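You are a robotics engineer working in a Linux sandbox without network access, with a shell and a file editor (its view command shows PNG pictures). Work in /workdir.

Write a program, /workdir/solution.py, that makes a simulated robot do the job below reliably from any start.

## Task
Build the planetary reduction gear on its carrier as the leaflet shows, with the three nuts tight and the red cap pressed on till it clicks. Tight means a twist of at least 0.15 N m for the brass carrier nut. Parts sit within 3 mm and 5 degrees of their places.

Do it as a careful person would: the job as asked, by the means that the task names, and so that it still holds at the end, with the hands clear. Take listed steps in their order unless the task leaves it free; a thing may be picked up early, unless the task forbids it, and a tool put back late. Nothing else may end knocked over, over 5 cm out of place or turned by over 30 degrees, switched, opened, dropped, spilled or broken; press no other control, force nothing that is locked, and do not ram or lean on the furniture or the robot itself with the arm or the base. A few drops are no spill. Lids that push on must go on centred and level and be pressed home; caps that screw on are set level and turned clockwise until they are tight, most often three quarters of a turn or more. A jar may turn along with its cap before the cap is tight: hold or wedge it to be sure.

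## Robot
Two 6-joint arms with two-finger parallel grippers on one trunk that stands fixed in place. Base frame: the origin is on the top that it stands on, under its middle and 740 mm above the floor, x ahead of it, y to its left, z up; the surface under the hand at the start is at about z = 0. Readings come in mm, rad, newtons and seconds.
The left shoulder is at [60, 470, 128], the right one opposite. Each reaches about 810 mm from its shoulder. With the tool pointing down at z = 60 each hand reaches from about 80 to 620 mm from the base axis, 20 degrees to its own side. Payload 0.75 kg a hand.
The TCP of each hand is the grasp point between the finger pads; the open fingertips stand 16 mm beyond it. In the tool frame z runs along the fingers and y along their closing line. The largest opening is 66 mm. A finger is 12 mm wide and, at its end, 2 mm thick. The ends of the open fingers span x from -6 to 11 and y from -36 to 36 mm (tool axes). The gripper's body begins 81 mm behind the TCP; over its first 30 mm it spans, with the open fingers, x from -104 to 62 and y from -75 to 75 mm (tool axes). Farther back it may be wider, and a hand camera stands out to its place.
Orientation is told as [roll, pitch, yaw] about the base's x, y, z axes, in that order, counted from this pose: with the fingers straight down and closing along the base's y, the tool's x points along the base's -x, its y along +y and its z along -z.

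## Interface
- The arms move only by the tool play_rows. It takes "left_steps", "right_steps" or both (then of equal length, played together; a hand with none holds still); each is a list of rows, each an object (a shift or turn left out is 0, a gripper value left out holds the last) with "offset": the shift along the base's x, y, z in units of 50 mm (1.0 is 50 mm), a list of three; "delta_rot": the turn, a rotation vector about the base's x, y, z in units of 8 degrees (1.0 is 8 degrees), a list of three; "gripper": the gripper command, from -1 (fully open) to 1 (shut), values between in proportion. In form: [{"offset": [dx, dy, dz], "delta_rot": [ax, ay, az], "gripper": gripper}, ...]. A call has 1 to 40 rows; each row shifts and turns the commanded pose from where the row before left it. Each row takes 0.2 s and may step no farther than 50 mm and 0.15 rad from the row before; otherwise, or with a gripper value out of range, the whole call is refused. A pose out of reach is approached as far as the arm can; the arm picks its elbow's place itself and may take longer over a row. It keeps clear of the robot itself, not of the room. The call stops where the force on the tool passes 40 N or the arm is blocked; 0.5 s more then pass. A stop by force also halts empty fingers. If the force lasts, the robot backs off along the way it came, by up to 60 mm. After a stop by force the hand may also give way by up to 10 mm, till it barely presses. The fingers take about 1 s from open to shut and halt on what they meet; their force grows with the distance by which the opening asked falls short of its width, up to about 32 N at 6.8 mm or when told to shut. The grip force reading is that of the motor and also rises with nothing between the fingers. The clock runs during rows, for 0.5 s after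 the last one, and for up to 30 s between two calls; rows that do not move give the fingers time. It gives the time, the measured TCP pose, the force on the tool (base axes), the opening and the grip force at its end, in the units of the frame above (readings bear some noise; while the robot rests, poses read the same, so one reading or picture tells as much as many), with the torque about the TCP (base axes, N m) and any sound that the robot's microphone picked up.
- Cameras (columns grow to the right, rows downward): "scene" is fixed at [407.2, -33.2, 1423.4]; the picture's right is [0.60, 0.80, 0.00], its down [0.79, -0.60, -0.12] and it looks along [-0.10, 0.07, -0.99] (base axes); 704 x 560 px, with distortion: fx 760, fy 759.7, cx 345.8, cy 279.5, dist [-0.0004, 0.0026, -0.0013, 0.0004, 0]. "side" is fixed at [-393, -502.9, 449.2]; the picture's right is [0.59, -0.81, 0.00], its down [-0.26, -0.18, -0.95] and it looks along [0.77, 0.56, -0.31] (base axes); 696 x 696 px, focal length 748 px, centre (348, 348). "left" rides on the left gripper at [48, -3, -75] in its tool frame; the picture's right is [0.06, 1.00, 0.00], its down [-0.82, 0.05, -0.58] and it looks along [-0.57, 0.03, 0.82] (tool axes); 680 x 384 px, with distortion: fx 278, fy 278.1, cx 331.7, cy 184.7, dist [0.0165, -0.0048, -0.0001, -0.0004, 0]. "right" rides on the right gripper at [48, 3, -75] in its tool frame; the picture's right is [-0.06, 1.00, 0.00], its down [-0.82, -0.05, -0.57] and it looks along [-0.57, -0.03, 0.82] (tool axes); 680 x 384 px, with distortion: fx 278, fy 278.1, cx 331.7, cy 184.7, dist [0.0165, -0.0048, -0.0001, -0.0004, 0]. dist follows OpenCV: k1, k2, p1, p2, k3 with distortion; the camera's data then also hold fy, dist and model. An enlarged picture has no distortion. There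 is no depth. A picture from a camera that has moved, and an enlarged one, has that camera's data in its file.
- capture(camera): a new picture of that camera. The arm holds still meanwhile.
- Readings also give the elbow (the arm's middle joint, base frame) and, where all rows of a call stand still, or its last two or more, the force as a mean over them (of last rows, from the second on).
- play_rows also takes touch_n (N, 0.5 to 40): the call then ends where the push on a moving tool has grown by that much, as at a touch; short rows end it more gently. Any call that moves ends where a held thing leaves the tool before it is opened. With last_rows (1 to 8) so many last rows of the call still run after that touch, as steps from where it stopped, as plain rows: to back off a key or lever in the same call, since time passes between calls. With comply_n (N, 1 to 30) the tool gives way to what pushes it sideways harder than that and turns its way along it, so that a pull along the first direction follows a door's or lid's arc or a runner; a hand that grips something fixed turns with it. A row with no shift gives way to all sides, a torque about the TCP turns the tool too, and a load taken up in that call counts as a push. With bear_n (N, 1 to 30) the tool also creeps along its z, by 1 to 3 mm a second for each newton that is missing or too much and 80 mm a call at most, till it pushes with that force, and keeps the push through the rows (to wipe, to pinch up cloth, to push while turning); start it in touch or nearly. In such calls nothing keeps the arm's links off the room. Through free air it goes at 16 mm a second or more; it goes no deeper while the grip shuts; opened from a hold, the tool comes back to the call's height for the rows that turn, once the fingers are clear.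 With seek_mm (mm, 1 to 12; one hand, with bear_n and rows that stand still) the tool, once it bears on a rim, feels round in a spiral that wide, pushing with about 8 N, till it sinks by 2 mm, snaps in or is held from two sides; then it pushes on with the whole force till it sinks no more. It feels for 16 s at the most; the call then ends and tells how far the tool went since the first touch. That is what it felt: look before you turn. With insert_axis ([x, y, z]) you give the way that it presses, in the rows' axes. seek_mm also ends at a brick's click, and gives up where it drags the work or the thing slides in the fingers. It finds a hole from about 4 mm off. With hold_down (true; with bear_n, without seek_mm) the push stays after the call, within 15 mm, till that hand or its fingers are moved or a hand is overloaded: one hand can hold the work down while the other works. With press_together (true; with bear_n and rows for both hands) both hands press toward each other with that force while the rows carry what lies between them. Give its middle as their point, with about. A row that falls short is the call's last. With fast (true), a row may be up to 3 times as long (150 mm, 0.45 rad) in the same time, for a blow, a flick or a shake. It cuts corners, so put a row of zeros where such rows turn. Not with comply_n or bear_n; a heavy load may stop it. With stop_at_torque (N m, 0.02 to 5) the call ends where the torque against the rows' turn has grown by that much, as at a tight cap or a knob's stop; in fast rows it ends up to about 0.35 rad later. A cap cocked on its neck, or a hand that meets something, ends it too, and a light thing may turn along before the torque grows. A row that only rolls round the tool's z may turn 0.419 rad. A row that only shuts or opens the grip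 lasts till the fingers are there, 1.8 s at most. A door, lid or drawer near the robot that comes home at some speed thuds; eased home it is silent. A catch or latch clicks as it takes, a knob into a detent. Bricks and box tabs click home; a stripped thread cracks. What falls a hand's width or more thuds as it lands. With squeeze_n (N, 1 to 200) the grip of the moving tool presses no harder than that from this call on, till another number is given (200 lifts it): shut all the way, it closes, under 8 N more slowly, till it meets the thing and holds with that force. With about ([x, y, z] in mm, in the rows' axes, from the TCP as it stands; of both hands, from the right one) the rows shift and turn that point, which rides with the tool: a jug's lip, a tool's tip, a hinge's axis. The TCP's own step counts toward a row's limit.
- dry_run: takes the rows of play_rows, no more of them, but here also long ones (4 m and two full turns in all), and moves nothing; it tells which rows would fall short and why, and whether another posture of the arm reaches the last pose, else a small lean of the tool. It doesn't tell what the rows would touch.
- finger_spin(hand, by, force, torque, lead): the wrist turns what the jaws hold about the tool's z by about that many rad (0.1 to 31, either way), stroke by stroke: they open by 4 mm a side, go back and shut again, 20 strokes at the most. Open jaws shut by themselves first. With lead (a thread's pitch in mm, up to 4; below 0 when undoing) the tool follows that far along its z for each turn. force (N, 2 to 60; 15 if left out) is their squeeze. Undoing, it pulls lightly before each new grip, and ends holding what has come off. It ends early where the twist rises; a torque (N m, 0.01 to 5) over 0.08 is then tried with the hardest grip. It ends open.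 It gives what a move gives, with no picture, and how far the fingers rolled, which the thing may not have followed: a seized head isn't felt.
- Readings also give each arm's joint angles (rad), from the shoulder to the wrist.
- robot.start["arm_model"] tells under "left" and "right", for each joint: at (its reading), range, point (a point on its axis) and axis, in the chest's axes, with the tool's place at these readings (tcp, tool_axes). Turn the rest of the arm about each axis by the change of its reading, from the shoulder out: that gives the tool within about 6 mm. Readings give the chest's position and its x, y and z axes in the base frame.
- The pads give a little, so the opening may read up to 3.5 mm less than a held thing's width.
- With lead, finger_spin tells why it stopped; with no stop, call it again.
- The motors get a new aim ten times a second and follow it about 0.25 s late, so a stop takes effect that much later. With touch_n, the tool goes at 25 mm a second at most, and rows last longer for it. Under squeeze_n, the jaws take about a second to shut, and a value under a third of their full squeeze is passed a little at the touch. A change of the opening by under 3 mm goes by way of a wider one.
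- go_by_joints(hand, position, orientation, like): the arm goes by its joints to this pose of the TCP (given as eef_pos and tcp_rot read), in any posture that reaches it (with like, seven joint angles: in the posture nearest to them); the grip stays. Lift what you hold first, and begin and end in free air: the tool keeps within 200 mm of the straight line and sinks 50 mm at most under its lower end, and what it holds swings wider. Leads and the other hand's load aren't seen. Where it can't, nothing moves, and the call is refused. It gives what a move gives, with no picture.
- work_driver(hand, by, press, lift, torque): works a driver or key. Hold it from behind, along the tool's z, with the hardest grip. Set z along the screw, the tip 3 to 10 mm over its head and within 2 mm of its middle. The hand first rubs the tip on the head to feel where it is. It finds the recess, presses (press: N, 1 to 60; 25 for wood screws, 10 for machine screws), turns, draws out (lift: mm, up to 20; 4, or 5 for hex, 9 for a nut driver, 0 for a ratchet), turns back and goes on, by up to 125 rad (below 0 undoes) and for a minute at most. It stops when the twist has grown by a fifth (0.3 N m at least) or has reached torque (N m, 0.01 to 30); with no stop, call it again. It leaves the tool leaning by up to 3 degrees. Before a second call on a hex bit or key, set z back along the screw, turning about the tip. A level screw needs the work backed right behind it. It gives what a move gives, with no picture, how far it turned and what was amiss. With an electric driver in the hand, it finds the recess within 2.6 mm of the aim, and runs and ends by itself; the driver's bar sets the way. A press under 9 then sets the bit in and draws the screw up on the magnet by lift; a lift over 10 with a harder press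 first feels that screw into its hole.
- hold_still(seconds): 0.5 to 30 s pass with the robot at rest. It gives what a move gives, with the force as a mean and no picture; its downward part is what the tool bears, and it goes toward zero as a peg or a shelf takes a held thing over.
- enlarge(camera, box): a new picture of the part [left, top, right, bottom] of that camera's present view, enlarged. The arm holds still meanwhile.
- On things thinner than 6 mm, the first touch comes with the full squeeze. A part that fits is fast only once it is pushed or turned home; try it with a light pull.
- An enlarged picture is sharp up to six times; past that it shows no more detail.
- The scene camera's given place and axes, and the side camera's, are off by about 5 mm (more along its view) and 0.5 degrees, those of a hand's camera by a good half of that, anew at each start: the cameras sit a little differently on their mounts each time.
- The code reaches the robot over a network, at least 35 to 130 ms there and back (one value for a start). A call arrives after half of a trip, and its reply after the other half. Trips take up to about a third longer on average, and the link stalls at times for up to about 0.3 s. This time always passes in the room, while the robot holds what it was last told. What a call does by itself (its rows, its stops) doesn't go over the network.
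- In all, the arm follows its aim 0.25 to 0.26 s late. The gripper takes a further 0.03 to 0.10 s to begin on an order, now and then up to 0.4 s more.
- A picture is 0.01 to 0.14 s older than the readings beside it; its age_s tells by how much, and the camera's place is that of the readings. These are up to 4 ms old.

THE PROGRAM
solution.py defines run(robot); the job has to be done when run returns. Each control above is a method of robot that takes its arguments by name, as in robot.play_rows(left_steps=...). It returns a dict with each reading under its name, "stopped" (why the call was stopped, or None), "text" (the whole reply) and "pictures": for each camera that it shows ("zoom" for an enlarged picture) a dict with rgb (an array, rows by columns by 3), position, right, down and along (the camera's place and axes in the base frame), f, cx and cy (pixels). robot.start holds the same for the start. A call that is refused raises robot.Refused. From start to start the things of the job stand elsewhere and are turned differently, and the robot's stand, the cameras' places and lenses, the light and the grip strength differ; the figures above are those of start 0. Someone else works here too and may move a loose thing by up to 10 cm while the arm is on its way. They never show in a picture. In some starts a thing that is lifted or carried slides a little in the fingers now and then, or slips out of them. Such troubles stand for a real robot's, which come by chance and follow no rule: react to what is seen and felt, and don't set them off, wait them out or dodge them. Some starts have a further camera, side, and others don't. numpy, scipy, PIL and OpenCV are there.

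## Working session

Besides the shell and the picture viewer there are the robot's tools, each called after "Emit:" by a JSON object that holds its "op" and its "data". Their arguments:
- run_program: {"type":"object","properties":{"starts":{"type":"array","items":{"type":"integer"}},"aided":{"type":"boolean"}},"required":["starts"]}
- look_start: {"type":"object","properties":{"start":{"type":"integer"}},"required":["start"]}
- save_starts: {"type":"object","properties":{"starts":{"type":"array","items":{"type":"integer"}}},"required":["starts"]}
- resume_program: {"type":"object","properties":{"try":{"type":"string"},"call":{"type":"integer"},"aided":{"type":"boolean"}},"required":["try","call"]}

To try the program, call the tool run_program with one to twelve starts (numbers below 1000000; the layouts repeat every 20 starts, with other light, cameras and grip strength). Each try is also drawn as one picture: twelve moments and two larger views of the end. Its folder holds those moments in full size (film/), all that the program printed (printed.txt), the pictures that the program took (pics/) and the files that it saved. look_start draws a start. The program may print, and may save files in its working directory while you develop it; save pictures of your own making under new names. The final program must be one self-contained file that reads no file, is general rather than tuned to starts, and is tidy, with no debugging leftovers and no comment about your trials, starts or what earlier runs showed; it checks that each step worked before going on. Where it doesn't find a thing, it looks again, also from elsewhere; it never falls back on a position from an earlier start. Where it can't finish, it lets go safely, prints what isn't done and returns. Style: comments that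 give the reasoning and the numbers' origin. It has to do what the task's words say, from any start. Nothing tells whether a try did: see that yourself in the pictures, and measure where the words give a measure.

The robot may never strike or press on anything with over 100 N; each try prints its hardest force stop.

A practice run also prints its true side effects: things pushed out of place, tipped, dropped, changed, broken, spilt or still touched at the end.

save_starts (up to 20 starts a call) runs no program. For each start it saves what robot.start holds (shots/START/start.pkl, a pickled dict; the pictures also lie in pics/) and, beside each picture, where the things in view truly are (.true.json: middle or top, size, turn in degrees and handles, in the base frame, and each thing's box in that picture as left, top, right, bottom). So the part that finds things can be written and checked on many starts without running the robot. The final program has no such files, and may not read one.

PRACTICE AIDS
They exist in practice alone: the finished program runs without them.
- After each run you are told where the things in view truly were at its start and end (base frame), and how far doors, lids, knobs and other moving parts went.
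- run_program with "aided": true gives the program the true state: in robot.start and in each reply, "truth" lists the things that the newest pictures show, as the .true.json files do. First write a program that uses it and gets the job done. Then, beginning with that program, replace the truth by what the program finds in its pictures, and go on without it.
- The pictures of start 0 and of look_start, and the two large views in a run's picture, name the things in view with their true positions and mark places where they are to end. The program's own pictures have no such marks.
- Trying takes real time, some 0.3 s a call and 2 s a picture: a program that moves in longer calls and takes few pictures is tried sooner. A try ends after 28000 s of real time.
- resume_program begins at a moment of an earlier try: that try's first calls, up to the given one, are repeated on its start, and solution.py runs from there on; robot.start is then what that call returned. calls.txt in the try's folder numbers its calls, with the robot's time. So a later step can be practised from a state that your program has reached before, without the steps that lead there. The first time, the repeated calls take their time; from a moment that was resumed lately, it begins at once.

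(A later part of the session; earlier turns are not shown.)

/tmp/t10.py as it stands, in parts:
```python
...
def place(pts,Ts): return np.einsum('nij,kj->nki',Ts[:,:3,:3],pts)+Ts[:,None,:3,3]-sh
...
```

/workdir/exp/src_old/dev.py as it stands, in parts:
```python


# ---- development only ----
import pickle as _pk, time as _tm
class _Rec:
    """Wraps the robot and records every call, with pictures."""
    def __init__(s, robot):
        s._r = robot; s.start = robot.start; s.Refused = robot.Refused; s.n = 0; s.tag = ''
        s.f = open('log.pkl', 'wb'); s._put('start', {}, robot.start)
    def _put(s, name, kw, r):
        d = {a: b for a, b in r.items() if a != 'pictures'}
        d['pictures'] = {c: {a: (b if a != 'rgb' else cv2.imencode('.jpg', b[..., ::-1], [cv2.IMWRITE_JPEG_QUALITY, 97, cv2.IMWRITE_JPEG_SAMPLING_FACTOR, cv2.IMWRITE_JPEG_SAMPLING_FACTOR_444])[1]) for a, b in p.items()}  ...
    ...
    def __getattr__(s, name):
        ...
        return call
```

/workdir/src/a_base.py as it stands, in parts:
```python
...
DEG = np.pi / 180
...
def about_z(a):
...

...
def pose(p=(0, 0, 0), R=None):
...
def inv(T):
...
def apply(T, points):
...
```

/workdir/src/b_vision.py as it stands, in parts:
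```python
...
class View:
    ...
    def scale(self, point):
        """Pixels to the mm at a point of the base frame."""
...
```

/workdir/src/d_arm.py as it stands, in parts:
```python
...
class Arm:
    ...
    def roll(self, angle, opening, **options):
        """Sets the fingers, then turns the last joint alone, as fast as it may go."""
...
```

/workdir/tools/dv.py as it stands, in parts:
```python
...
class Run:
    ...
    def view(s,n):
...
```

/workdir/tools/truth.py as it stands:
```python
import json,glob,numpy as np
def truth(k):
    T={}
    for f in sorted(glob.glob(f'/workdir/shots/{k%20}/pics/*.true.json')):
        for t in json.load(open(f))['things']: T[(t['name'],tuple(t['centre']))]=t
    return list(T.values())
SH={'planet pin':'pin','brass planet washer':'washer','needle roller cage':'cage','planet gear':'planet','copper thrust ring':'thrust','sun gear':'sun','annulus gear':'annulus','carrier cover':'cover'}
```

View /workdir/runs/015_start3/film.png

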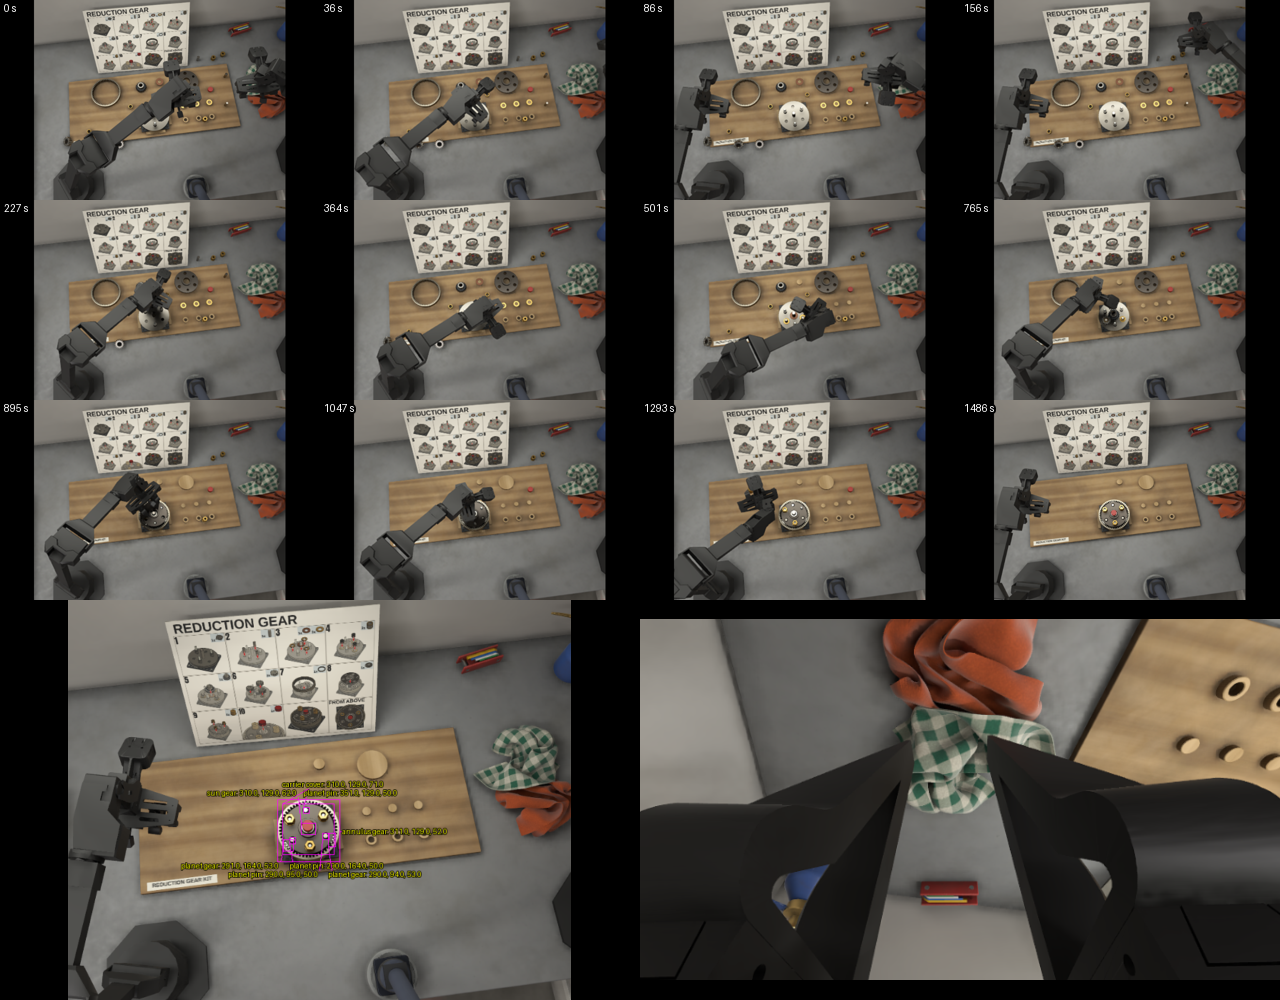

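```bash
cd /workdir; cat > /tmp/s1.py <<'EOF'
exec(open('/workdir/tools/dv.py').read())
from truth import truth
import time
def streaks(view, level, step=0.7):
    corners = np.array([view.place(view.size * c, level + 10) for c in ((0,0),(0,1),(1,0),(1,1),(.5,.5))])
    centre = corners[-1]; half = min(np.linalg.norm(corners - centre, axis=1).max(), 260)
    n = int(2 * half / step)
    gray = np.sqrt(view.rgb.astype(np.float32).mean(2) + 8)
    gray = cv2.GaussianBlur(gray, (0, 0), 0.55 * view.scale(centre))
    K = np.array([[view.f, 0, view.centre[0]], [0, view.f, view.centre[1]], [0, 0, 1]])
    grid = np.array([[step, 0, -half], [0, step, -half], [0, 0, 1]])
    px = lambda mm: 2 * int(mm / step / 2) + 1
    found = []
    seen = np.float32(view.blind == 0)
    for bearing in np.arange(30) * 6 * DEG:
        T = pose(centre, about_z(bearing))
        H = K @ (inv(view.T) @ T)[:3, [0, 1, 3]] @ grid
        flat = cv2.warpPerspective(gray, H, (n, n), flags=cv2.WARP_INVERSE_MAP | cv2.INTER_LINEAR, borderMode=cv2.BORDER_REPLICATE)
        ok = cv2.warpPerspective(seen, H, (n, n), flags=cv2.WARP_INVERSE_MAP)
        gx, gy = (cv2.Scharr(flat, cv2.CV_32F, *d, scale=1 / 32 / step) for d in ((1, 0), (0, 1)))
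        over = lambda a: cv2.blur(a, (1, px(10)))
        wall = cv2.blur(gy, (px(28), 1)); piece = cv2.blur(gy, (px(3), 1))
        power = over(wall * wall)
        at = lambda mm: over(wall * np.roll(piece, int(mm / step), 1)) / (power + 1e-6)
        steady = power / (cv2.blur(gx * gx + gy * gy, (px(28), px(10))) + 0.01)
        ridge = 1 - (over(wall) / (over(np.abs(wall)) + 1e-6)) ** 2
        ends = np.clip(np.minimum(at(14), at(-14)), 0, 1) - np.maximum(np.abs(at(20)), np.abs(at(-20)))
        score = steady * ridge * ends * (cv2.blur(ok, (px(40), px(12))) > 0.9)
        top = cv2.dilate(score, np.ones((px(20), px(20)), np.uint8))
        for v, u in np.argwhere((score == top) & (score > 0.2)):
            found.append((float(score[v, u]), apply(T, (u * step - half, v * step - half, 0)), bearing, steady[v,u], ridge[v,u], ends[v,u], power[v,u]))
    found.sort(key=lambda f: -f[0]); out = []
    for f in found:
        if all(np.linalg.norm(f[1] - o[1]) > 12 for o in out): out.append(f)
    return out
if __name__ == '__main__':
  for name in sys.argv[1:]:
    R = Run(name); k = int(name.split('start')[1])
    pins = [t for t in truth(k) if t['name'] == 'planet pin' and t['centre'][2] in (6, 18) ]
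    print(name, [(t['centre'], t.get('turned'), t.get('size')) for t in pins])
    lying = [np.array(t['centre'], float) for t in pins if t['centre'][2] < 8 or t['size'][2] < 20]
    t0 = time.time(); c = 0
    for n in R.meta:
        if n < 42 or n > 130: continue
        v = R.view(n); c += 1
        for f in streaks(v, 0):
            d = min([np.linalg.norm((f[1] - p)[:2]) for p in lying] + [999])
            if f[0] > 0.3 or d < 10: print(n, 'PIN ' if d < 10 else '    ', '%.2f' % f[0], f[1], round(f[2] / DEG), np.array(f[3:]), 'scale %.1f' % v.scale(f[1]))
    print((time.time() - t0) / c)
EOF
python /tmp/s1.py 015_start19 015_start2 012_start9 012_start19
```

```text
015_start19 [([547.0, -162.0, 18.0], None, [12.0, 12.0, 36.0]), ([206.0, -35.0, 6.0], None, [12.0, 12.0, 36.0])]
43 PIN  0.81 [209.24 -34.65  10.  ] 12 [0.92 1.   0.89 2.78] scale 2.0
43      0.47 [237.42 107.84  10.  ] 90 [0.91 0.99 0.52 0.63] scale 1.9
43      0.43 [272.6   41.47  10.  ] 132 [0.59 1.   0.74 0.21] scale 1.7
43      0.38 [307.62  21.21  10.  ] 162 [0.69 0.97 0.57 0.31] scale 1.6
43      0.33 [292.37  14.09  10.  ] 174 [0.66 0.93 0.54 0.17] scale 1.7
43      0.31 [258.07  35.96  10.  ] 84 [0.47 0.99 0.66 0.46] scale 1.8
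45      0.46 [382.62  59.1   10.  ] 60 [0.63 0.92 0.8  0.03] scale 1.7
45      0.45 [246.52  69.42  10.  ] 102 [0.63 0.97 0.74 0.3 ] scale 2.3
45      0.44 [420.48 -74.3   10.  ] 78 [0.66 0.77 0.87 0.09] scale 1.6
45      0.43 [299.1  17.9  10. ] 168 [0.66 0.96 0.67 0.34] scale 2.0
45      0.40 [339.13  18.26  10.  ] 12 [0.83 0.92 0.53 1.31] scale 1.8
45      0.40 [245.93 101.32  10.  ] 84 [0.77 0.81 0.63 0.77] scale 2.3
45      0.36 [320.78  16.91  10.  ] 0 [0.88 0.7  0.59 1.28] scale 1.9
45      0.34 [254.12  86.56  10.  ] 96 [0.84 0.55 0.74 0.56] scale 2.2
45      0.32 [270.38  26.71  10.  ] 0 [0.45 1.   0.72 0.29] scale 2.1
45      0.31 [345.91  55.24  10.  ] 30 [0.44 0.99 0.7  0.46] scale 1.8
47      0.42 [427.05 -53.1   10.  ] 48 [0.52 0.9  0.89 0.07] scale 1.9
47      0.41 [526.74 -79.75  10.  ] 96 [0.85 0.98 0.5  0.34] scale 1.5
47      0.40 [ 416.98 -100.71   10.  ] 108 [0.59 0.86 0.79 0.23] scale 1.9
47      0.40 [419.48 -65.92  10.  ] 66 [0.65 0.69 0.88 0.09] scale 1.9
47      0.35 [526.88 -92.61  10.  ] 84 [0.86 0.98 0.42 0.33] scale 1.5
47      0.35 [363.42  40.86  10.  ] 42 [0.76 0.68 0.68 2.03] scale 2.2
47      0.33 [493.81 -82.78  10.  ] 126 [0.35 0.97 0.97 0.03] scale 1.6
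47      0.33 [434.2 -38.3  10. ] 30 [0.68 0.8  0.61 0.15] scale 1.8
47      0.33 [524.38 -66.55  10.  ] 108 [0.84 0.82 0.48 0.33] scale 1.5
47      0.32 [382.96  63.75  10.  ] 66 [0.68 0.83 0.58 0.43] scale 2.0
47      0.32 [407.   -92.34  10.  ] 96 [0.8  0.9  0.45 0.37] scale 2.0
47      0.32 [531.17  82.2   10.  ] 84 [0.77 0.98 0.42 0.57] scale 1.5
47      0.32 [ 524.26 -104.88   10.  ] 72 [0.81 0.79 0.49 0.3 ] scale 1.6
47      0.31 [ 413.35 -116.14   10.  ] 126 [0.76 0.96 0.43 0.23] scale 2.0
47      0.30 [460.  145.8  10. ] 54 [0.56 0.7  0.77 0.57] scale 1.7
49      0.46 [567.47  44.58  10.  ] 72 [0.6  1.   0.77 0.06] scale 1.7
49      0.44 [576.62  63.1   10.  ] 60 [0.46 0.99 0.96 0.03] scale 1.6
49      0.39 [658.93  68.11  10.  ] 90 [0.56 0.74 0.93 0.17] scale 1.4
49      0.33 [554.93 -79.25  10.  ] 102 [0.72 0.58 0.78 0.59] scale 1.8
49      0.32 [ 603.49 -101.78   10.  ] 6 [0.67 0.76 0.62 0.43] scale 1.6
49      0.31 [523.13 -83.79  10.  ] 90 [0.84 0.73 0.5  0.35] scale 1.9
49      0.30 [ 468.  -137.8   10. ] 12 [0.46 0.95 0.7  0.04] scale 2.3
53      0.37 [ 483.48 -127.99   10.  ] 30 [0.77 0.95 0.51 0.35] scale 2.1
53      0.36 [ 471.14 -132.69   10.  ] 18 [0.76 0.99 0.47 0.52] scale 2.2
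53      0.35 [ 455.87 -132.61   10.  ] 0 [0.81 0.77 0.56 1.38] scale 2.2
53      0.34 [ 493.94 -118.1    10.  ] 42 [0.64 0.97 0.54 0.33] scale 2.1
53      0.31 [504.49 -94.76  10.  ] 72 [0.45 0.95 0.73 0.04] scale 2.0
55      0.53 [ 363.11 -358.31   10.  ] 72 [0.71 0.92 0.81 0.39] scale 2.1
55      0.48 [ 351.36 -366.11   10.  ] 78 [0.89 0.97 0.55 0.61] scale 2.2
55      0.45 [ 424.71 -107.59   10.  ] 132 [0.71 0.83 0.75 0.41] scale 1.9
55      0.43 [414.   -89.37  10.  ] 108 [0.69 0.74 0.84 0.41] scale 2.0
55      0.43 [ 391.97 -327.75   10.  ] 30 [0.66 0.89 0.72 0.14] scale 2.0
55      0.40 [ 442.53 -388.08   10.  ] 66 [0.69 0.96 0.62 0.24] scale 1.8
55      0.34 [ 412.7  -393.45   10.  ] 132 [0.67 0.76 0.68 0.2 ] scale 1.9
55      0.34 [ 440.06 -294.04   10.  ] 12 [0.55 0.86 0.71 0.11] scale 1.8
55      0.33 [ 376.83 -328.73   10.  ] 42 [0.72 0.99 0.46 0.35] scale 2.1
55      0.32 [ 390.27 -292.64   10.  ] 6 [0.69 1.   0.46 0.25] scale 2.0
57      0.38 [ 387.35 -317.4    10.  ] 36 [0.89 0.98 0.43 0.26] scale 1.7
57      0.34 [ 272.08 -384.56   10.  ] 6 [0.48 0.96 0.75 0.02] scale 2.1
59      0.35 [ 275.56 -293.32   10.  ] 6 [0.59 0.99 0.6  0.1 ] scale 1.7
62      0.37 [290.97 147.82  10.  ] 0 [0.83 0.71 0.63 0.12] scale 1.7
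64      0.54 [398.69 247.49  10.  ] 126 [0.8  0.89 0.75 0.16] scale 1.6
64      0.53 [407.14 238.23  10.  ] 138 [0.79 0.96 0.69 0.14] scale 1.6
64      0.51 [386.92 281.79  10.  ] 90 [0.66 0.98 0.78 0.07] scale 1.7
64      0.45 [417.9  230.02  10.  ] 150 [0.74 1.   0.61 0.2 ] scale 1.6
64      0.45 [390.42 264.56  10.  ] 108 [0.75 0.98 0.61 0.09] scale 1.6
64      0.44 [356.59 142.49  10.  ] 0 [0.77 0.93 0.62 1.01] scale 1.8
64      0.42 [255.21  74.01  10.  ] 84 [0.49 0.98 0.87 0.06] scale 2.2
64      0.35 [381.86 105.02  10.  ] 120 [0.56 0.98 0.63 0.04] scale 1.7
64      0.34 [321.59 144.59  10.  ] 0 [0.83 0.79 0.51 1.04] scale 1.9
64      0.34 [339.33 142.48  10.  ] 168 [0.69 0.93 0.52 1.29] scale 1.8
64      0.33 [246.33  61.04  10.  ] 96 [0.64 0.99 0.52 0.24] scale 2.3
64      0.32 [298.14 142.77  10.  ] 12 [0.58 0.97 0.57 0.42] scale 2.0
64      0.32 [249.88  93.99  10.  ] 72 [0.5  0.97 0.66 0.34] scale 2.3
66      0.42 [448.85 219.48  10.  ] 174 [0.64 1.   0.67 0.56] scale 1.8
66      0.39 [418.64 236.55  10.  ] 144 [0.49 0.99 0.8  1.15] scale 1.9
66      0.37 [392.63 251.99  10.  ] 120 [0.87 0.77 0.55 1.84] scale 2.0
66      0.37 [405.52 242.97  10.  ] 132 [0.72 0.83 0.61 2.  ] scale 1.9
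66      0.36 [387.27 296.63  10.  ] 84 [0.67 0.94 0.57 2.19] scale 2.0
66      0.36 [387.81 100.38  10.  ] 90 [0.62 0.87 0.67 0.04] scale 2.1
66      0.35 [387.53 281.88  10.  ] 96 [0.67 0.86 0.61 2.21] scale 2.0
66      0.34 [532.54 125.11  10.  ] 84 [0.68 1.   0.51 0.83] scale 1.6
66      0.34 [391.86 325.84  10.  ] 60 [0.78 0.88 0.5  0.55] scale 2.0
66      0.34 [461.71 215.07  10.  ] 6 [0.71 0.99 0.48 0.17] scale 1.7
66      0.34 [365.66 106.12  10.  ] 126 [0.71 0.53 0.88 0.43] scale 2.2
66      0.33 [391.   268.39  10.  ] 108 [0.68 0.79 0.62 2.01] scale 2.0
66      0.33 [433.71 222.85  10.  ] 162 [0.69 0.91 0.53 0.92] scale 1.8
66      0.33 [390.86 310.68  10.  ] 72 [0.52 0.99 0.64 1.58] scale 2.0
66      0.30 [377.11  51.2   10.  ] 78 [0.77 0.54 0.72 0.19] scale 2.1
68      0.61 [609.62 304.83  10.  ] 18 [0.85 1.   0.72 0.15] scale 1.6
68      0.39 [449.26 215.2   10.  ] 0 [0.84 0.76 0.62 1.48] scale 2.2
68      0.38 [563.59 219.06  10.  ] 150 [0.74 0.67 0.78 0.44] scale 1.7
68      0.34 [463.81 220.24  10.  ] 12 [0.72 0.84 0.56 1.75] scale 2.1
68      0.34 [503.13 239.78  10.  ] 48 [0.74 0.72 0.63 0.32] scale 2.0
68      0.33 [597.91 181.86  10.  ] 174 [0.51 1.   0.64 0.13] scale 1.6
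68      0.33 [485.45 224.53  10.  ] 30 [0.82 0.79 0.5  0.87] scale 2.0
68      0.32 [556.31 239.96  10.  ] 72 [0.54 0.99 0.6  0.13] scale 1.8
68      0.30 [560.13 252.46  10.  ] 78 [0.43 0.95 0.74 0.07] scale 1.7
72      0.37 [498.18 327.45  10.  ] 138 [0.77 0.81 0.6  0.8 ] scale 2.0
72      0.36 [456.73 341.69  10.  ] 174 [0.73 0.86 0.58 2.81] scale 2.2
72      0.33 [470.3  339.17  10.  ] 162 [0.71 0.85 0.55 2.4 ] scale 2.1
72      0.33 [485.28 336.4   10.  ] 150 [0.79 0.69 0.59 1.41] scale 2.1
74      0.41 [464.21 341.81  10.  ] 174 [0.63 1.   0.65 0.4 ] scale 1.7
74      0.41 [448.79 341.63  10.  ] 6 [0.68 0.93 0.65 0.65] scale 1.8
74      0.39 [424.7  327.87  10.  ] 30 [0.51 0.99 0.77 1.23] scale 1.9
74      0.36 [397.53 297.65  10.  ] 66 [0.49 0.99 0.74 1.91] scale 2.0
74      0.35 [387.05 271.31  10.  ] 90 [0.7  0.86 0.59 2.42] scale 2.1
74      0.34 [410.9  322.63  10.  ] 42 [0.73 0.82 0.57 2.24] scale 2.0
74      0.33 [404.1  309.54  10.  ] 54 [0.56 0.98 0.6  2.06] scale 2.0
74      0.33 [387.53 257.44  10.  ] 102 [0.71 0.87 0.54 1.72] scale 2.1
77      0.55 [408.02 325.48  10.  ] 42 [0.77 0.97 0.75 0.08] scale 1.6
77      0.50 [399.02 315.61  10.  ] 54 [0.77 0.94 0.69 0.09] scale 1.6
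77      0.41 [417.82 333.14  10.  ] 30 [0.77 0.95 0.56 0.1 ] scale 1.6
77      0.37 [240.95 452.59  10.  ] 6 [0.59 1.   0.63 0.07] scale 2.2
77      0.31 [248.48 334.1   10.  ] 90 [0.8  0.98 0.4  1.18] scale 2.2
99 PIN  0.72 [206.08 -29.56  10.  ] 12 [0.82 0.99 0.88 0.95] scale 6.5
102      0.31 [258.75 107.98  10.  ] 90 [0.69 0.95 0.48 0.78] scale 5.4
105      0.38 [ 390.25 -341.02   10.  ] 24 [0.54 0.97 0.72 0.1 ] scale 6.7
105      0.34 [ 400.22 -372.24   10.  ] 162 [0.43 1.   0.8  0.14] scale 6.3
105      0.32 [ 425.35 -367.19   10.  ] 108 [0.74 0.72 0.59 0.07] scale 5.8
108      0.30 [543.25 103.79  10.  ] 96 [0.59 1.   0.51 0.31] scale 5.4
111      0.47 [540.95 -80.5   10.  ] 96 [0.85 0.93 0.6  0.66] scale 6.3
111      0.36 [543.48 -53.85  10.  ] 84 [0.82 0.84 0.52 0.87] scale 5.9
113      0.58 [ 421.15 -340.03   10.  ] 108 [0.69 0.98 0.86 0.12] scale 6.5
113      0.42 [ 387.59 -375.13   10.  ] 156 [0.65 0.89 0.72 0.16] scale 6.0
113      0.38 [ 422.11 -375.17   10.  ] 90 [0.74 1.   0.52 0.51] scale 6.8
113      0.36 [ 396.93 -341.61   10.  ] 24 [0.53 0.97 0.7  0.08] scale 5.9
116      0.33 [544.32 200.69  10.  ] 90 [0.88 0.53 0.72 0.09] scale 7.0
119 PIN  0.83 [208.69 -34.25  10.  ] 12 [0.92 0.99 0.91 2.7 ] scale 2.0
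119      0.54 [237.95  56.14  10.  ] 90 [0.93 1.   0.58 0.56] scale 1.9
119      0.39 [272.28  41.93  10.  ] 132 [0.54 0.93 0.77 0.19] scale 1.7
119      0.35 [307.24  20.69  10.  ] 162 [0.72 0.92 0.52 0.36] scale 1.6
119      0.34 [231.42 109.56  10.  ] 78 [0.57 0.98 0.6  0.29] scale 1.9
119      0.34 [290.72  13.34  10.  ] 174 [0.67 0.99 0.51 0.18] scale 1.7
121      0.44 [246.73  68.72  10.  ] 102 [0.62 0.96 0.74 0.26] scale 2.3
121      0.41 [339.6   18.33  10.  ] 12 [0.84 0.93 0.53 1.16] scale 1.8
121      0.39 [246.86 111.84  10.  ] 78 [0.74 0.96 0.54 0.93] scale 2.3
121      0.37 [255.65  80.63  10.  ] 102 [0.71 0.7  0.74 0.22] scale 2.2
121      0.37 [245.12  93.39  10.  ] 90 [0.81 0.74 0.61 0.75] scale 2.3
121      0.35 [420.48 -74.63  10.  ] 78 [0.62 0.74 0.77 0.07] scale 1.6
121      0.35 [299.16  17.85  10.  ] 168 [0.66 0.94 0.57 0.28] scale 2.0
121      0.34 [320.58  17.09  10.  ] 0 [0.88 0.68 0.57 1.18] scale 1.9
121      0.33 [382.58  59.1   10.  ] 60 [0.59 0.97 0.58 0.02] scale 1.7
123      0.42 [ 417.   -100.25   10.  ] 108 [0.49 0.98 0.87 0.2 ] scale 1.9
123      0.40 [526.17 -79.19  10.  ] 96 [0.85 0.96 0.5  0.33] scale 1.5
123      0.40 [418.81 -65.97  10.  ] 66 [0.69 0.65 0.9  0.11] scale 1.9
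123      0.39 [526.46 -91.75  10.  ] 84 [0.86 0.98 0.46 0.32] scale 1.5
123      0.38 [425.97 -53.19  10.  ] 48 [0.59 0.78 0.82 0.1 ] scale 1.9
123      0.36 [363.32  40.92  10.  ] 42 [0.76 0.68 0.69 2.01] scale 2.2
123      0.36 [406.3  -85.81  10.  ] 90 [0.8  0.9  0.49 0.39] scale 2.0
123      0.35 [523.73 -66.3   10.  ] 108 [0.85 0.83 0.5  0.36] scale 1.5
123      0.32 [382.93  63.41  10.  ] 66 [0.59 0.92 0.59 0.31] scale 2.0
123      0.32 [460.07 144.68  10.  ] 54 [0.47 0.84 0.81 0.41] scale 1.7
125      0.46 [567.26  43.99  10.  ] 72 [0.59 1.   0.78 0.06] scale 1.7
125      0.39 [658.23  67.49  10.  ] 90 [0.63 0.72 0.87 0.23] scale 1.4
125      0.38 [546.23   0.99  10.  ] 90 [0.77 0.93 0.52 0.04] scale 1.8
125      0.34 [546.52 -86.69  10.  ] 102 [0.63 0.61 0.88 0.23] scale 1.8
125      0.32 [ 591.66 -100.46   10.  ] 174 [0.61 0.88 0.6  0.3 ] scale 1.7
125      0.31 [ 605.73 -102.88   10.  ] 6 [0.78 0.69 0.57 0.63] scale 1.6
125      0.30 [576.27  62.57  10.  ] 60 [0.49 0.99 0.63 0.03] scale 1.6
129      0.40 [ 482.7  -128.26   10.  ] 30 [0.78 0.99 0.52 0.44] scale 2.1
129      0.39 [504.36 -95.04  10.  ] 72 [0.47 0.97 0.86 0.05] scale 2.0
129      0.35 [ 455.14 -133.01   10.  ] 0 [0.81 0.78 0.56 1.42] scale 2.2
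129      0.34 [ 493.23 -118.59   10.  ] 42 [0.63 0.96 0.56 0.34] scale 2.1
129      0.32 [ 469.89 -133.61   10.  ] 18 [0.72 0.93 0.48 0.39] scale 2.2
0.5054004819769609
015_start2 [([199.0, -166.0, 18.0], None, [12.0, 12.0, 36.0]), ([206.0, -90.0, 6.0], None, [12.0, 12.0, 36.0])]
44 PIN  0.75 [207.17 -94.08  10.  ] 156 [0.86 1.   0.88 2.18] scale 2.0
44      0.59 [271.8   87.88  10.  ] 132 [0.66 1.   0.91 0.33] scale 1.7
44      0.37 [307.5   66.84  10.  ] 162 [0.65 0.98 0.57 0.37] scale 1.6
44      0.34 [258.67 101.84  10.  ] 90 [0.79 0.89 0.49 1.22] scale 1.8
44      0.34 [290.42  60.12  10.  ] 174 [0.67 0.97 0.53 0.27] scale 1.7
44      0.32 [257.65  83.12  10.  ] 84 [0.49 0.97 0.66 0.71] scale 1.8
46      0.59 [382.54 105.17  10.  ] 60 [0.67 0.93 0.94 0.04] scale 1.7
46      0.52 [389.66 124.05  10.  ] 78 [0.64 0.97 0.83 0.03] scale 1.7
46      0.47 [255.36 132.32  10.  ] 96 [0.65 0.85 0.85 0.23] scale 2.2
46      0.45 [358.31  65.18  10.  ] 0 [0.74 0.94 0.65 0.95] scale 1.8
46      0.40 [247.28 157.9   10.  ] 78 [0.71 0.96 0.59 1.27] scale 2.2
46      0.36 [338.83  64.71  10.  ] 12 [0.74 0.9  0.55 1.46] scale 1.8
46      0.34 [408.59 -46.54  10.  ] 96 [0.8  1.   0.43 0.14] scale 1.6
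46      0.33 [249.84 109.43  10.  ] 108 [0.49 0.99 0.69 0.48] scale 2.2
46      0.32 [298.16  63.96  10.  ] 168 [0.59 0.9  0.59 0.26] scale 2.0
46      0.30 [421.23 -57.9   10.  ] 108 [0.57 0.77 0.69 0.08] scale 1.6
46      0.30 [321.21  63.08  10.  ] 0 [0.85 0.68 0.53 1.31] scale 1.9
48      0.46 [426.6  -11.23  10.  ] 48 [0.66 0.8  0.86 0.14] scale 1.9
48      0.45 [448.34   8.37  10.  ] 12 [0.63 0.87 0.82 0.11] scale 1.8
48      0.37 [416.89 -28.96  10.  ] 72 [0.52 0.95 0.76 0.15] scale 1.9
48      0.37 [433.72   2.91  10.  ] 30 [0.75 0.98 0.5  0.22] scale 1.8
48      0.34 [357.4  63.6  10. ] 0 [0.7  0.93 0.52 0.7 ] scale 2.2
48      0.33 [383.5 102.2  10. ] 66 [0.62 0.75 0.71 0.46] scale 2.1
48      0.31 [404.82 -56.85  10.  ] 108 [0.75 0.87 0.47 0.28] scale 1.9
50      0.52 [551.8  106.25  10.  ] 90 [0.82 0.97 0.65 0.1 ] scale 1.8
50      0.39 [520.53 112.52  10.  ] 96 [0.62 0.96 0.65 0.04] scale 2.0
50      0.33 [608.56  -4.14  10.  ] 174 [0.6  0.78 0.71 0.39] scale 1.5
50      0.32 [446.3   9.7  10. ] 12 [0.66 0.99 0.49 0.4 ] scale 2.3
50      0.31 [647.96  49.46  10.  ] 144 [0.6  0.96 0.54 0.13] scale 1.4
53      0.38 [ 507.47 -247.41   10.  ] 6 [0.72 0.98 0.54 0.77] scale 2.0
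55      0.61 [551.    29.63  10.  ] 96 [0.76 0.95 0.85 1.11] scale 1.5
55      0.36 [439.61 -72.54  10.  ] 168 [0.67 0.74 0.73 0.79] scale 1.6
55      0.32 [560.4  -32.62  10.  ] 174 [0.54 1.   0.59 0.28] scale 1.7
57      0.55 [ 425.42 -322.89   10.  ] 96 [0.85 0.9  0.71 0.37] scale 2.4
57      0.48 [ 419.08 -291.92   10.  ] 108 [0.7  0.94 0.73 0.13] scale 2.3
57      0.40 [418.8  -59.81  10.  ] 132 [0.42 1.   0.94 0.54] scale 1.7
57      0.38 [439.15 -72.22  10.  ] 162 [0.49 1.   0.77 0.71] scale 1.8
57      0.35 [488.48 -72.96  10.  ] 36 [0.74 0.86 0.55 0.69] scale 1.9
57      0.35 [ 377.63 -282.42   10.  ] 36 [0.57 0.86 0.72 0.22] scale 2.1
57      0.34 [465.34 -73.94  10.  ] 12 [0.64 0.66 0.8  0.73] scale 1.8
57      0.33 [ 390.98 -294.84   10.  ] 24 [0.48 0.98 0.69 0.11] scale 2.2
57      0.33 [502.6  -53.46  10.  ] 66 [0.46 1.   0.72 0.22] scale 1.9
57      0.32 [451.32 -42.13  10.  ] 168 [0.54 0.93 0.63 0.3 ] scale 1.7
57      0.31 [473.2  -46.27  10.  ] 60 [0.46 0.85 0.79 0.38] scale 1.8
59      0.48 [ 275.09 -336.77   10.  ] 6 [0.66 1.   0.73 0.03] scale 2.0
< truncated lines 210-284 >
...1.75] scale 2.0
111      0.36 [ 59.32 -26.91  10.  ] 36 [0.51 0.99 0.7  0.01] scale 0.9
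111      0.32 [235.23 144.43  10.  ] 12 [0.53 0.99 0.62 0.06] scale 1.9
111      0.32 [277.21  80.92  10.  ] 42 [0.47 0.88 0.78 0.22] scale 1.9
111      0.30 [258.38 146.03  10.  ] 6 [0.66 0.98 0.47 0.11] scale 2.0
118      0.51 [274.42 157.92  10.  ] 0 [0.85 0.93 0.65 1.31] scale 2.6
118      0.42 [299.38 129.83  10.  ] 12 [0.68 0.97 0.65 0.21] scale 2.7
118      0.35 [273.91 108.15  10.  ] 24 [0.66 0.72 0.75 0.16] scale 2.3
0.5875881989796956
012_start9 [([450.0, -258.0, 6.0], None, [12.0, 12.0, 36.0]), ([197.0, 93.0, 6.0], None, [12.0, 12.0, 36.0])]
43 PIN  0.81 [196.3   98.18  10.  ] 6 [0.97 0.92 0.9  1.1 ] scale 1.8
43      0.39 [241.46 106.42  10.  ] 90 [0.79 0.97 0.52 0.36] scale 2.0
43      0.32 [229.73 120.7   10.  ] 96 [0.61 0.97 0.54 0.37] scale 1.9
43      0.31 [222.37 157.98  10.  ] 84 [0.62 1.   0.5  0.5 ] scale 1.9
43      0.31 [225.1   76.75  10.  ] 84 [0.61 0.99 0.51 0.53] scale 2.0
43 PIN  0.30 [198.36  83.27  10.  ] 12 [0.76 0.61 0.64 0.19] scale 1.9
45 PIN  0.82 [196.29  95.7   10.  ] 6 [0.98 0.97 0.86 1.9 ] scale 1.6
45      0.44 [347.42  97.81  10.  ] 36 [0.82 0.71 0.76 0.57] scale 1.9
45      0.41 [244.88 184.74  10.  ] 108 [0.63 1.   0.65 0.28] scale 1.6
45      0.40 [337.77  74.69  10.  ] 0 [0.84 0.92 0.52 1.73] scale 1.9
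45      0.37 [322.85 140.82  10.  ] 102 [0.49 0.88 0.87 0.51] scale 1.8
45      0.37 [266.75  74.95  10.  ] 6 [0.51 0.94 0.77 0.53] scale 1.8
45      0.34 [260.64  86.87  10.  ] 132 [0.56 0.73 0.82 0.21] scale 1.7
45      0.32 [251.84  98.74  10.  ] 132 [0.6  0.94 0.57 0.67] scale 1.7
45      0.31 [282.71  64.09  10.  ] 168 [0.46 0.94 0.72 0.32] scale 1.8
45      0.30 [347.46  82.27  10.  ] 36 [0.4  1.   0.75 0.27] scale 2.0
47      0.49 [436.77 225.23  10.  ] 174 [0.69 0.96 0.73 0.07] scale 1.7
47      0.48 [349.65  88.04  10.  ] 42 [0.63 1.   0.76 0.27] scale 1.7
47      0.47 [303.08  70.44  10.  ] 0 [0.65 0.95 0.75 0.16] scale 1.7
47      0.46 [353.95  73.46  10.  ] 174 [0.52 0.99 0.89 0.34] scale 1.8
47      0.43 [334.58  74.64  10.  ] 0 [0.66 0.99 0.66 0.67] scale 1.7
47      0.38 [367.17 146.07  10.  ] 96 [0.51 0.88 0.86 0.06] scale 1.7
47      0.37 [342.88 100.79  10.  ] 42 [0.87 0.69 0.62 0.21] scale 1.7
47      0.33 [398.13 -35.25  10.  ] 84 [0.67 0.94 0.53 0.26] scale 2.0
47      0.32 [438.11 -86.76  10.  ] 162 [0.37 0.99 0.89 0.3 ] scale 2.2
49      0.54 [435.6  224.27  10.  ] 174 [0.78 0.95 0.73 0.09] scale 1.5
49      0.51 [478.4  236.69  10.  ] 36 [0.63 0.95 0.86 0.06] scale 1.5
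49      0.49 [423.71 227.18  10.  ] 162 [0.65 1.   0.76 0.05] scale 1.5
49      0.36 [544.94 -27.84  10.  ] 84 [0.53 0.99 0.68 0.75] scale 2.1
49      0.31 [569.9   40.57  10.  ] 162 [0.81 0.57 0.68 1.75] scale 2.0
53 PIN  0.62 [ 445.88 -262.66   10.  ] 84 [0.8  0.99 0.79 1.96] scale 2.0
53      0.37 [432.12 -71.28  10.  ] 162 [0.49 1.   0.76 0.42] scale 1.6
53      0.33 [ 553.9  -112.23   10.  ] 174 [0.66 0.97 0.52 0.28] scale 1.8
53      0.32 [542.84 -51.59  10.  ] 96 [0.69 0.91 0.52 0.94] scale 1.6
53      0.30 [ 522.87 -106.05   10.  ] 84 [0.57 0.98 0.54 0.08] scale 1.7
55      0.64 [ 417.85 -301.31   10.  ] 102 [0.87 0.96 0.76 0.28] scale 2.2
55      0.57 [ 421.29 -330.66   10.  ] 90 [0.79 0.88 0.83 0.2 ] scale 2.2
55 PIN  0.57 [ 446.31 -263.12   10.  ] 84 [0.79 0.98 0.74 2.61] scale 2.2
55      0.40 [ 433.14 -343.46   10.  ] 66 [0.54 0.93 0.8  0.04] scale 2.3
55      0.38 [ 415.16 -313.39   10.  ] 96 [0.76 1.   0.49 0.51] scale 2.2
55      0.36 [458.14 -75.91  10.  ] 12 [0.64 0.71 0.79 0.73] scale 2.0
55      0.36 [433.11 -75.09  10.  ] 162 [0.53 0.89 0.76 0.41] scale 1.9
55      0.33 [ 387.95 -293.76   10.  ] 24 [0.46 0.94 0.77 0.1 ] scale 2.0
55      0.32 [ 399.89 -279.57   10.  ] 120 [0.43 0.96 0.77 0.19] scale 2.0
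55      0.31 [448.76 -88.46  10.  ] 0 [0.75 0.93 0.44 0.33] scale 2.0
57      0.41 [ 336.9  -316.07   10.  ] 72 [0.76 0.87 0.62 0.5 ] scale 2.3
57      0.32 [ 333.3  -328.53   10.  ] 78 [0.88 0.84 0.43 0.89] scale 2.3
57      0.31 [ 330.14 -348.74   10.  ] 84 [0.87 0.83 0.43 1.5 ] scale 2.3
62 PIN  0.72 [195.28  99.32  10.  ] 6 [0.97 0.99 0.75 0.8 ] scale 2.2
62      0.37 [227.1  346.86  10.  ] 102 [0.55 0.8  0.84 0.73] scale 1.8
62      0.32 [294.35 195.34  10.  ] 174 [0.64 0.98 0.52 0.18] scale 1.7
64      0.53 [389.14 260.15  10.  ] 114 [0.78 0.98 0.69 0.14] scale 1.7
64      0.45 [383.75 292.8   10.  ] 84 [0.65 0.93 0.74 0.06] scale 1.7
64      0.44 [256.07 126.39  10.  ] 78 [0.67 0.77 0.86 0.18] scale 2.2
64      0.43 [356.84 187.34  10.  ] 0 [0.76 0.96 0.6  1.  ] scale 1.8
64      0.43 [403.48 329.09  10.  ] 54 [0.69 0.91 0.67 0.28] scale 1.6
64      0.41 [395.69 248.92  10.  ] 126 [0.8  0.99 0.51 0.22] scale 1.7
64      0.40 [289.07 193.79  10.  ] 6 [0.57 0.99 0.71 0.22] scale 2.1
64      0.40 [413.1  340.21  10.  ] 42 [0.63 1.   0.64 0.19] scale 1.6
64      0.35 [419.58 232.15  10.  ] 144 [0.65 0.93 0.58 0.28] scale 1.6
64      0.35 [331.04 103.31  10.  ] 126 [0.7  0.94 0.52 0.42] scale 1.9
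64      0.34 [245.87 113.84  10.  ] 90 [0.79 0.92 0.47 0.39] scale 2.3
64      0.34 [338.57 187.91  10.  ] 168 [0.74 0.91 0.5  1.26] scale 1.9
64      0.33 [321.84 189.44  10.  ] 0 [0.86 0.74 0.52 1.11] scale 1.9
64      0.32 [305.94 187.7   10.  ] 12 [0.83 0.74 0.53 1.29] scale 2.0
66      0.43 [405.54 237.21  10.  ] 138 [0.73 0.95 0.63 1.48] scale 2.0
66      0.41 [396.32 330.52  10.  ] 54 [0.68 0.96 0.63 1.83] scale 2.0
66      0.40 [417.44 228.45  10.  ] 150 [0.67 0.98 0.61 1.12] scale 1.9
66      0.39 [387.53 149.96  10.  ] 90 [0.62 1.   0.64 0.02] scale 2.1
66      0.39 [395.15 247.84  10.  ] 126 [0.79 0.83 0.59 1.52] scale 2.0
66      0.37 [388.3  317.35  10.  ] 66 [0.75 0.85 0.57 1.95] scale 2.0
66      0.37 [350.82 167.85  10.  ] 144 [0.7  0.62 0.84 0.38] scale 2.3
66      0.36 [389.13 275.78  10.  ] 102 [0.54 1.   0.68 1.59] scale 2.0
66      0.36 [365.15 153.37  10.  ] 126 [0.61 0.7  0.83 0.24] scale 2.2
66      0.35 [378.43 289.26  10.  ] 90 [0.88 0.81 0.49 2.  ] scale 2.1
66      0.35 [437.56 217.1   10.  ] 168 [0.73 0.86 0.56 0.24] scale 1.9
66      0.34 [384.94 302.87  10.  ] 78 [0.68 0.86 0.58 2.27] scale 2.1
66      0.34 [354.09 186.36  10.  ] 0 [0.84 0.92 0.44 1.16] scale 2.2
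66      0.33 [389.31 260.61  10.  ] 114 [0.74 0.81 0.55 1.84] scale 2.0
66      0.31 [406.67 341.86  10.  ] 42 [0.6  0.99 0.53 1.39] scale 2.0
68      0.52 [467.04 218.93  10.  ] 18 [0.67 1.   0.78 0.13] scale 2.2
68      0.42 [575.71 244.19  10.  ] 144 [0.82 0.67 0.76 0.45] scale 1.7
68      0.41 [517.92 273.88  10.  ] 78 [0.74 1.   0.55 0.05] scale 1.9
68      0.40 [517.88 305.68  10.  ] 102 [0.77 0.99 0.52 0.07] scale 1.9
68      0.39 [488.21 230.21  10.  ] 36 [0.73 0.95 0.56 0.13] scale 2.1
68      0.38 [519.29 290.82  10.  ] 90 [0.75 1.   0.51 0.06] scale 1.9
68      0.35 [452.07 215.98  10.  ] 6 [0.68 0.93 0.55 0.21] scale 2.2
68      0.34 [462.27 231.36  10.  ] 18 [0.36 0.99 0.97 0.21] scale 2.2
68      0.30 [437.55 360.85  10.  ] 6 [0.64 0.9  0.53 1.07] scale 2.3
68      0.30 [459.26 358.13  10.  ] 168 [0.45 1.   0.68 1.51] scale 2.2
68      0.30 [500.02 241.17  10.  ] 48 [0.72 0.75 0.56 0.1 ] scale 2.0
72      0.34 [484.42 328.39  10.  ] 144 [0.66 0.89 0.59 2.18] scale 2.1
72      0.33 [497.78 322.22  10.  ] 132 [0.78 0.81 0.52 0.98] scale 2.1
72      0.31 [463.31 333.57  10.  ] 162 [0.43 1.   0.71 1.89] scale 2.2
74      0.39 [403.83 315.35  10.  ] 48 [0.49 1.   0.8  1.45] scale 2.0
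74      0.37 [413.03 323.64  10.  ] 36 [0.52 1.   0.71 1.35] scale 2.0
74      0.35 [444.49 335.77  10.  ] 6 [0.48 0.95 0.77 0.52] scale 1.9
74      0.34 [424.75 330.38  10.  ] 24 [0.55 1.   0.61 1.02] scale 1.9
74      0.31 [423.78 343.31  10.  ] 18 [0.74 0.83 0.51 0.1 ] scale 1.9
78      0.33 [226.26 439.95  10.  ] 84 [0.64 1.   0.52 0.15] scale 2.0
78      0.32 [271.07 498.03  10.  ] 174 [0.62 0.98 0.52 0.09] scale 1.9
78      0.31 [166.51 497.56  10.  ] 96 [0.61 1.   0.51 0.34] scale 2.0
0.7821577919854058
012_start19 [([547.0, -162.0, 18.0], None, [12.0, 12.0, 36.0]), ([206.0, -35.0, 6.0], None, [12.0, 12.0, 36.0])]
43 PIN  0.83 [208.69 -34.16  10.  ] 12 [0.93 0.99 0.91 2.87] scale 2.0
43      0.48 [273.22  41.    10.  ] 132 [0.58 0.99 0.84 0.21] scale 1.7
43      0.35 [237.45 102.08  10.  ] 96 [0.73 0.88 0.55 0.27] scale 1.9
43      0.35 [309.91  21.66  10.  ] 162 [0.75 0.85 0.54 0.38] scale 1.6
43      0.33 [282.98  33.54  10.  ] 144 [0.49 0.94 0.72 0.16] scale 1.7
43      0.32 [258.08  36.59  10.  ] 84 [0.5  0.97 0.67 0.51] scale 1.8
45      0.45 [356.32  19.7   10.  ] 0 [0.77 0.89 0.65 0.76] scale 1.8
45      0.42 [338.62  19.63  10.  ] 12 [0.82 0.9  0.57 1.41] scale 1.8
45      0.42 [254.68  87.98  10.  ] 96 [0.82 0.65 0.79 0.46] scale 2.2
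45      0.38 [421.62 -74.16  10.  ] 78 [0.52 0.95 0.76 0.08] scale 1.6
45      0.33 [251.72  62.82  10.  ] 114 [0.67 0.83 0.59 0.72] scale 2.3
45      0.32 [299.13  19.55  10.  ] 168 [0.65 1.   0.49 0.48] scale 2.0
45      0.32 [ 422.76 -101.64   10.  ] 108 [0.57 0.81 0.68 0.07] scale 1.6
45      0.31 [287.51  14.42  10.  ] 174 [0.63 0.96 0.52 0.24] scale 2.1
45      0.31 [321.32  18.3   10.  ] 0 [0.87 0.68 0.52 1.37] scale 1.9
47      0.43 [426.83 -52.78  10.  ] 48 [0.5  0.91 0.95 0.07] scale 1.9
47      0.42 [525.75 -72.4   10.  ] 102 [0.85 0.96 0.52 0.35] scale 1.5
47      0.41 [419.17 -65.98  10.  ] 66 [0.64 0.73 0.89 0.09] scale 1.9
47      0.41 [525.74 -98.6   10.  ] 78 [0.85 0.92 0.53 0.29] scale 1.5
47      0.40 [ 417.11 -100.39   10.  ] 108 [0.55 0.91 0.79 0.22] scale 1.9
47      0.38 [459.98 144.26  10.  ] 54 [0.45 0.87 0.97 0.37] scale 1.7
47      0.38 [382.94  64.33  10.  ] 66 [0.64 0.88 0.67 0.34] scale 2.0
47      0.35 [406.35 -91.21  10.  ] 96 [0.83 0.94 0.45 0.39] scale 2.0
47      0.33 [364.81  41.6   10.  ] 42 [0.76 0.78 0.56 2.12] scale 2.2
47      0.32 [525.63 -85.41  10.  ] 90 [0.83 0.86 0.45 0.26] scale 1.5
47      0.32 [547.33   0.69  10.  ] 90 [0.68 0.93 0.5  0.02] scale 1.5
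47      0.30 [ 418.31 -118.4    10.  ] 132 [0.57 0.97 0.54 0.19] scale 1.9
49      0.36 [659.78  72.07  10.  ] 90 [0.64 0.64 0.88 0.25] scale 1.3
49      0.36 [ 603.11 -100.27   10.  ] 6 [0.66 0.79 0.68 0.39] scale 1.6
49      0.33 [567.94  45.14  10.  ] 72 [0.58 1.   0.57 0.05] scale 1.6
49      0.33 [641.04  48.47  10.  ] 12 [0.4  1.   0.83 0.1 ] scale 1.4
49      0.32 [555.71 -79.16  10.  ] 102 [0.71 0.59 0.77 0.56] scale 1.8
49      0.30 [645.56   4.84  10.  ] 6 [0.53 1.   0.57 0.05] scale 1.4
53      0.65 [ 429.72 -376.89   10.  ] 96 [0.91 0.95 0.75 0.36] scale 2.3
53      0.51 [ 447.62 -386.16   10.  ] 66 [0.72 0.99 0.71 0.26] scale 2.2
53      0.37 [ 475.22 -130.     10.  ] 24 [0.71 0.91 0.57 0.34] scale 2.2
53      0.34 [ 490.15 -120.33   10.  ] 36 [0.75 0.98 0.46 0.51] scale 2.1
55      0.59 [ 411.49 -391.21   10.  ] 132 [0.65 0.93 0.98 0.23] scale 1.9
55      0.54 [ 351.18 -364.56   10.  ] 78 [0.89 0.96 0.63 0.59] scale 2.2
55      0.48 [ 362.61 -357.34   10.  ] 72 [0.66 0.92 0.79 0.35] scale 2.1
55      0.45 [ 391.12 -327.32   10.  ] 30 [0.71 0.93 0.68 0.16] scale 2.0
55      0.43 [ 424.44 -106.39   10.  ] 132 [0.7  0.83 0.75 0.5 ] scale 1.9
55      0.36 [ 348.31 -378.8    10.  ] 84 [0.88 0.99 0.41 0.6 ] scale 2.2
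55      0.33 [ 429.24 -419.98   10.  ] 108 [0.52 0.92 0.68 0.18] scale 1.8
57      0.41 [ 386.95 -316.89   10.  ] 36 [0.91 0.99 0.46 0.23] scale 1.7
57      0.34 [ 349.02 -433.08   10.  ] 66 [0.81 0.77 0.54 0.24] scale 1.8
57      0.32 [ 302.37 -402.41   10.  ] 132 [0.51 0.79 0.8  0.08] scale 2.0
57      0.32 [ 420.49 -365.76   10.  ] 114 [0.63 0.96 0.53 0.11] scale 1.6
59      0.42 [ 245.2  -436.55   10.  ] 108 [0.7  0.96 0.63 0.06] scale 1.6
62      0.50 [255.16 122.53  10.  ] 90 [0.63 0.94 0.85 0.85] scale 1.9
64      0.60 [387.34 289.33  10.  ] 84 [0.67 0.98 0.92 0.07] scale 1.6
64      0.54 [254.81  73.1   10.  ] 84 [0.65 0.91 0.91 0.12] scale 2.2
64      0.53 [395.35 252.13  10.  ] 120 [0.77 0.96 0.72 0.11] scale 1.6
64      0.52 [407.06 237.09  10.  ] 138 [0.81 0.95 0.67 0.16] scale 1.6
64      0.50 [388.68 269.82  10.  ] 102 [0.71 1.   0.7  0.07] scale 1.6
64      0.37 [417.62 228.59  10.  ] 150 [0.76 0.99 0.49 0.23] scale 1.6
64      0.37 [333.14 141.98  10.  ] 174 [0.82 0.89 0.5  1.29] scale 1.9
64      0.36 [330.03  56.01  10.  ] 126 [0.66 0.91 0.6  0.61] scale 1.9
64      0.30 [391.66 104.51  10.  ] 120 [0.6  1.   0.51 0.06] scale 1.7
64      0.30 [249.73  92.22  10.  ] 72 [0.49 0.96 0.64 0.31] scale 2.3
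66      0.42 [439.97 219.84  10.  ] 168 [0.67 0.99 0.63 0.64] scale 1.8
66      0.38 [360.05 110.88  10.  ] 132 [0.66 0.63 0.93 0.48] scale 2.2
66      0.38 [386.15  99.47  10.  ] 90 [0.53 0.91 0.79 0.04] scale 2.1
66      0.36 [350.11 119.96  10.  ] 144 [0.76 0.55 0.88 0.67] scale 2.2
66      0.36 [395.74 244.8   10.  ] 126 [0.88 0.82 0.51 1.75] scale 2.0
66      0.35 [386.66 296.31  10.  ] 84 [0.66 0.94 0.57 2.34] scale 2.0
66      0.35 [456.66 218.47  10.  ] 0 [0.54 0.98 0.67 0.42] scale 1.8
66      0.35 [409.52 236.67  10.  ] 138 [0.74 0.79 0.6  1.8 ] scale 1.9
66      0.35 [393.8  268.96  10.  ] 108 [0.5  0.99 0.71 1.59] scale 2.0
66      0.35 [382.05 281.16  10.  ] 96 [0.86 0.78 0.52 1.9 ] scale 2.0
66      0.34 [387.9  309.79  10.  ] 72 [0.73 0.82 0.56 1.44] scale 2.0
66      0.32 [395.64 331.5   10.  ] 54 [0.73 0.82 0.53 0.53] scale 2.0
66      0.31 [424.33 221.82  10.  ] 156 [0.79 0.83 0.47 0.93] scale 1.9
68      0.58 [448.92 213.5   10.  ] 0 [0.83 0.91 0.77 0.48] scale 2.2
68      0.38 [560.71 216.74  10.  ] 144 [0.81 0.59 0.79 0.58] scale 1.7
68      0.35 [478.71 220.48  10.  ] 24 [0.79 0.75 0.6  0.77] scale 2.1
68      0.34 [503.61 238.15  10.  ] 48 [0.77 0.76 0.58 0.3 ] scale 2.0
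68      0.32 [491.92 227.52  10.  ] 36 [0.78 0.78 0.53 0.53] scale 2.0
68      0.32 [607.42 182.31  10.  ] 174 [0.71 1.   0.46 0.16] scale 1.6
72      0.39 [498.79 325.15  10.  ] 138 [0.81 0.84 0.57 0.94] scale 2.0
72      0.34 [449.33 338.78  10.  ] 0 [0.69 0.84 0.58 2.91] scale 2.2
72      0.32 [470.97 336.16  10.  ] 162 [0.71 0.84 0.54 2.61] scale 2.1
72      0.31 [486.11 334.16  10.  ] 150 [0.83 0.74 0.5  1.52] scale 2.1
74      0.44 [457.58 338.92  10.  ] 0 [0.65 0.94 0.72 0.57] scale 1.8
74      0.35 [388.35 276.46  10.  ] 84 [0.65 0.91 0.59 2.69] scale 2.1
74      0.35 [471.61 337.77  10.  ] 168 [0.56 1.   0.62 0.35] scale 1.7
74      0.34 [404.4  307.22  10.  ] 54 [0.57 0.97 0.62 2.05] scale 2.0
74      0.32 [397.8  295.73  10.  ] 66 [0.5  0.97 0.66 2.1 ] scale 2.0
74      0.32 [441.24 342.02  10.  ] 12 [0.84 0.85 0.44 0.72] scale 1.8
74      0.31 [485.16 338.76  10.  ] 156 [0.66 0.98 0.49 0.08] scale 1.7
74      0.31 [411.   320.75  10.  ] 42 [0.77 0.75 0.53 2.17] scale 2.0
76      0.56 [409.2  324.35  10.  ] 42 [0.72 0.99 0.79 0.06] scale 1.6
76      0.47 [424.37 334.31  10.  ] 24 [0.74 0.97 0.66 0.07] scale 1.6
76      0.31 [248.49 332.94  10.  ] 90 [0.74 1.   0.42 1.27] scale 2.2
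78      0.33 [158.37 494.19  10.  ] 96 [0.65 0.97 0.53 0.41] scale 1.9
0.8235774967405531
```

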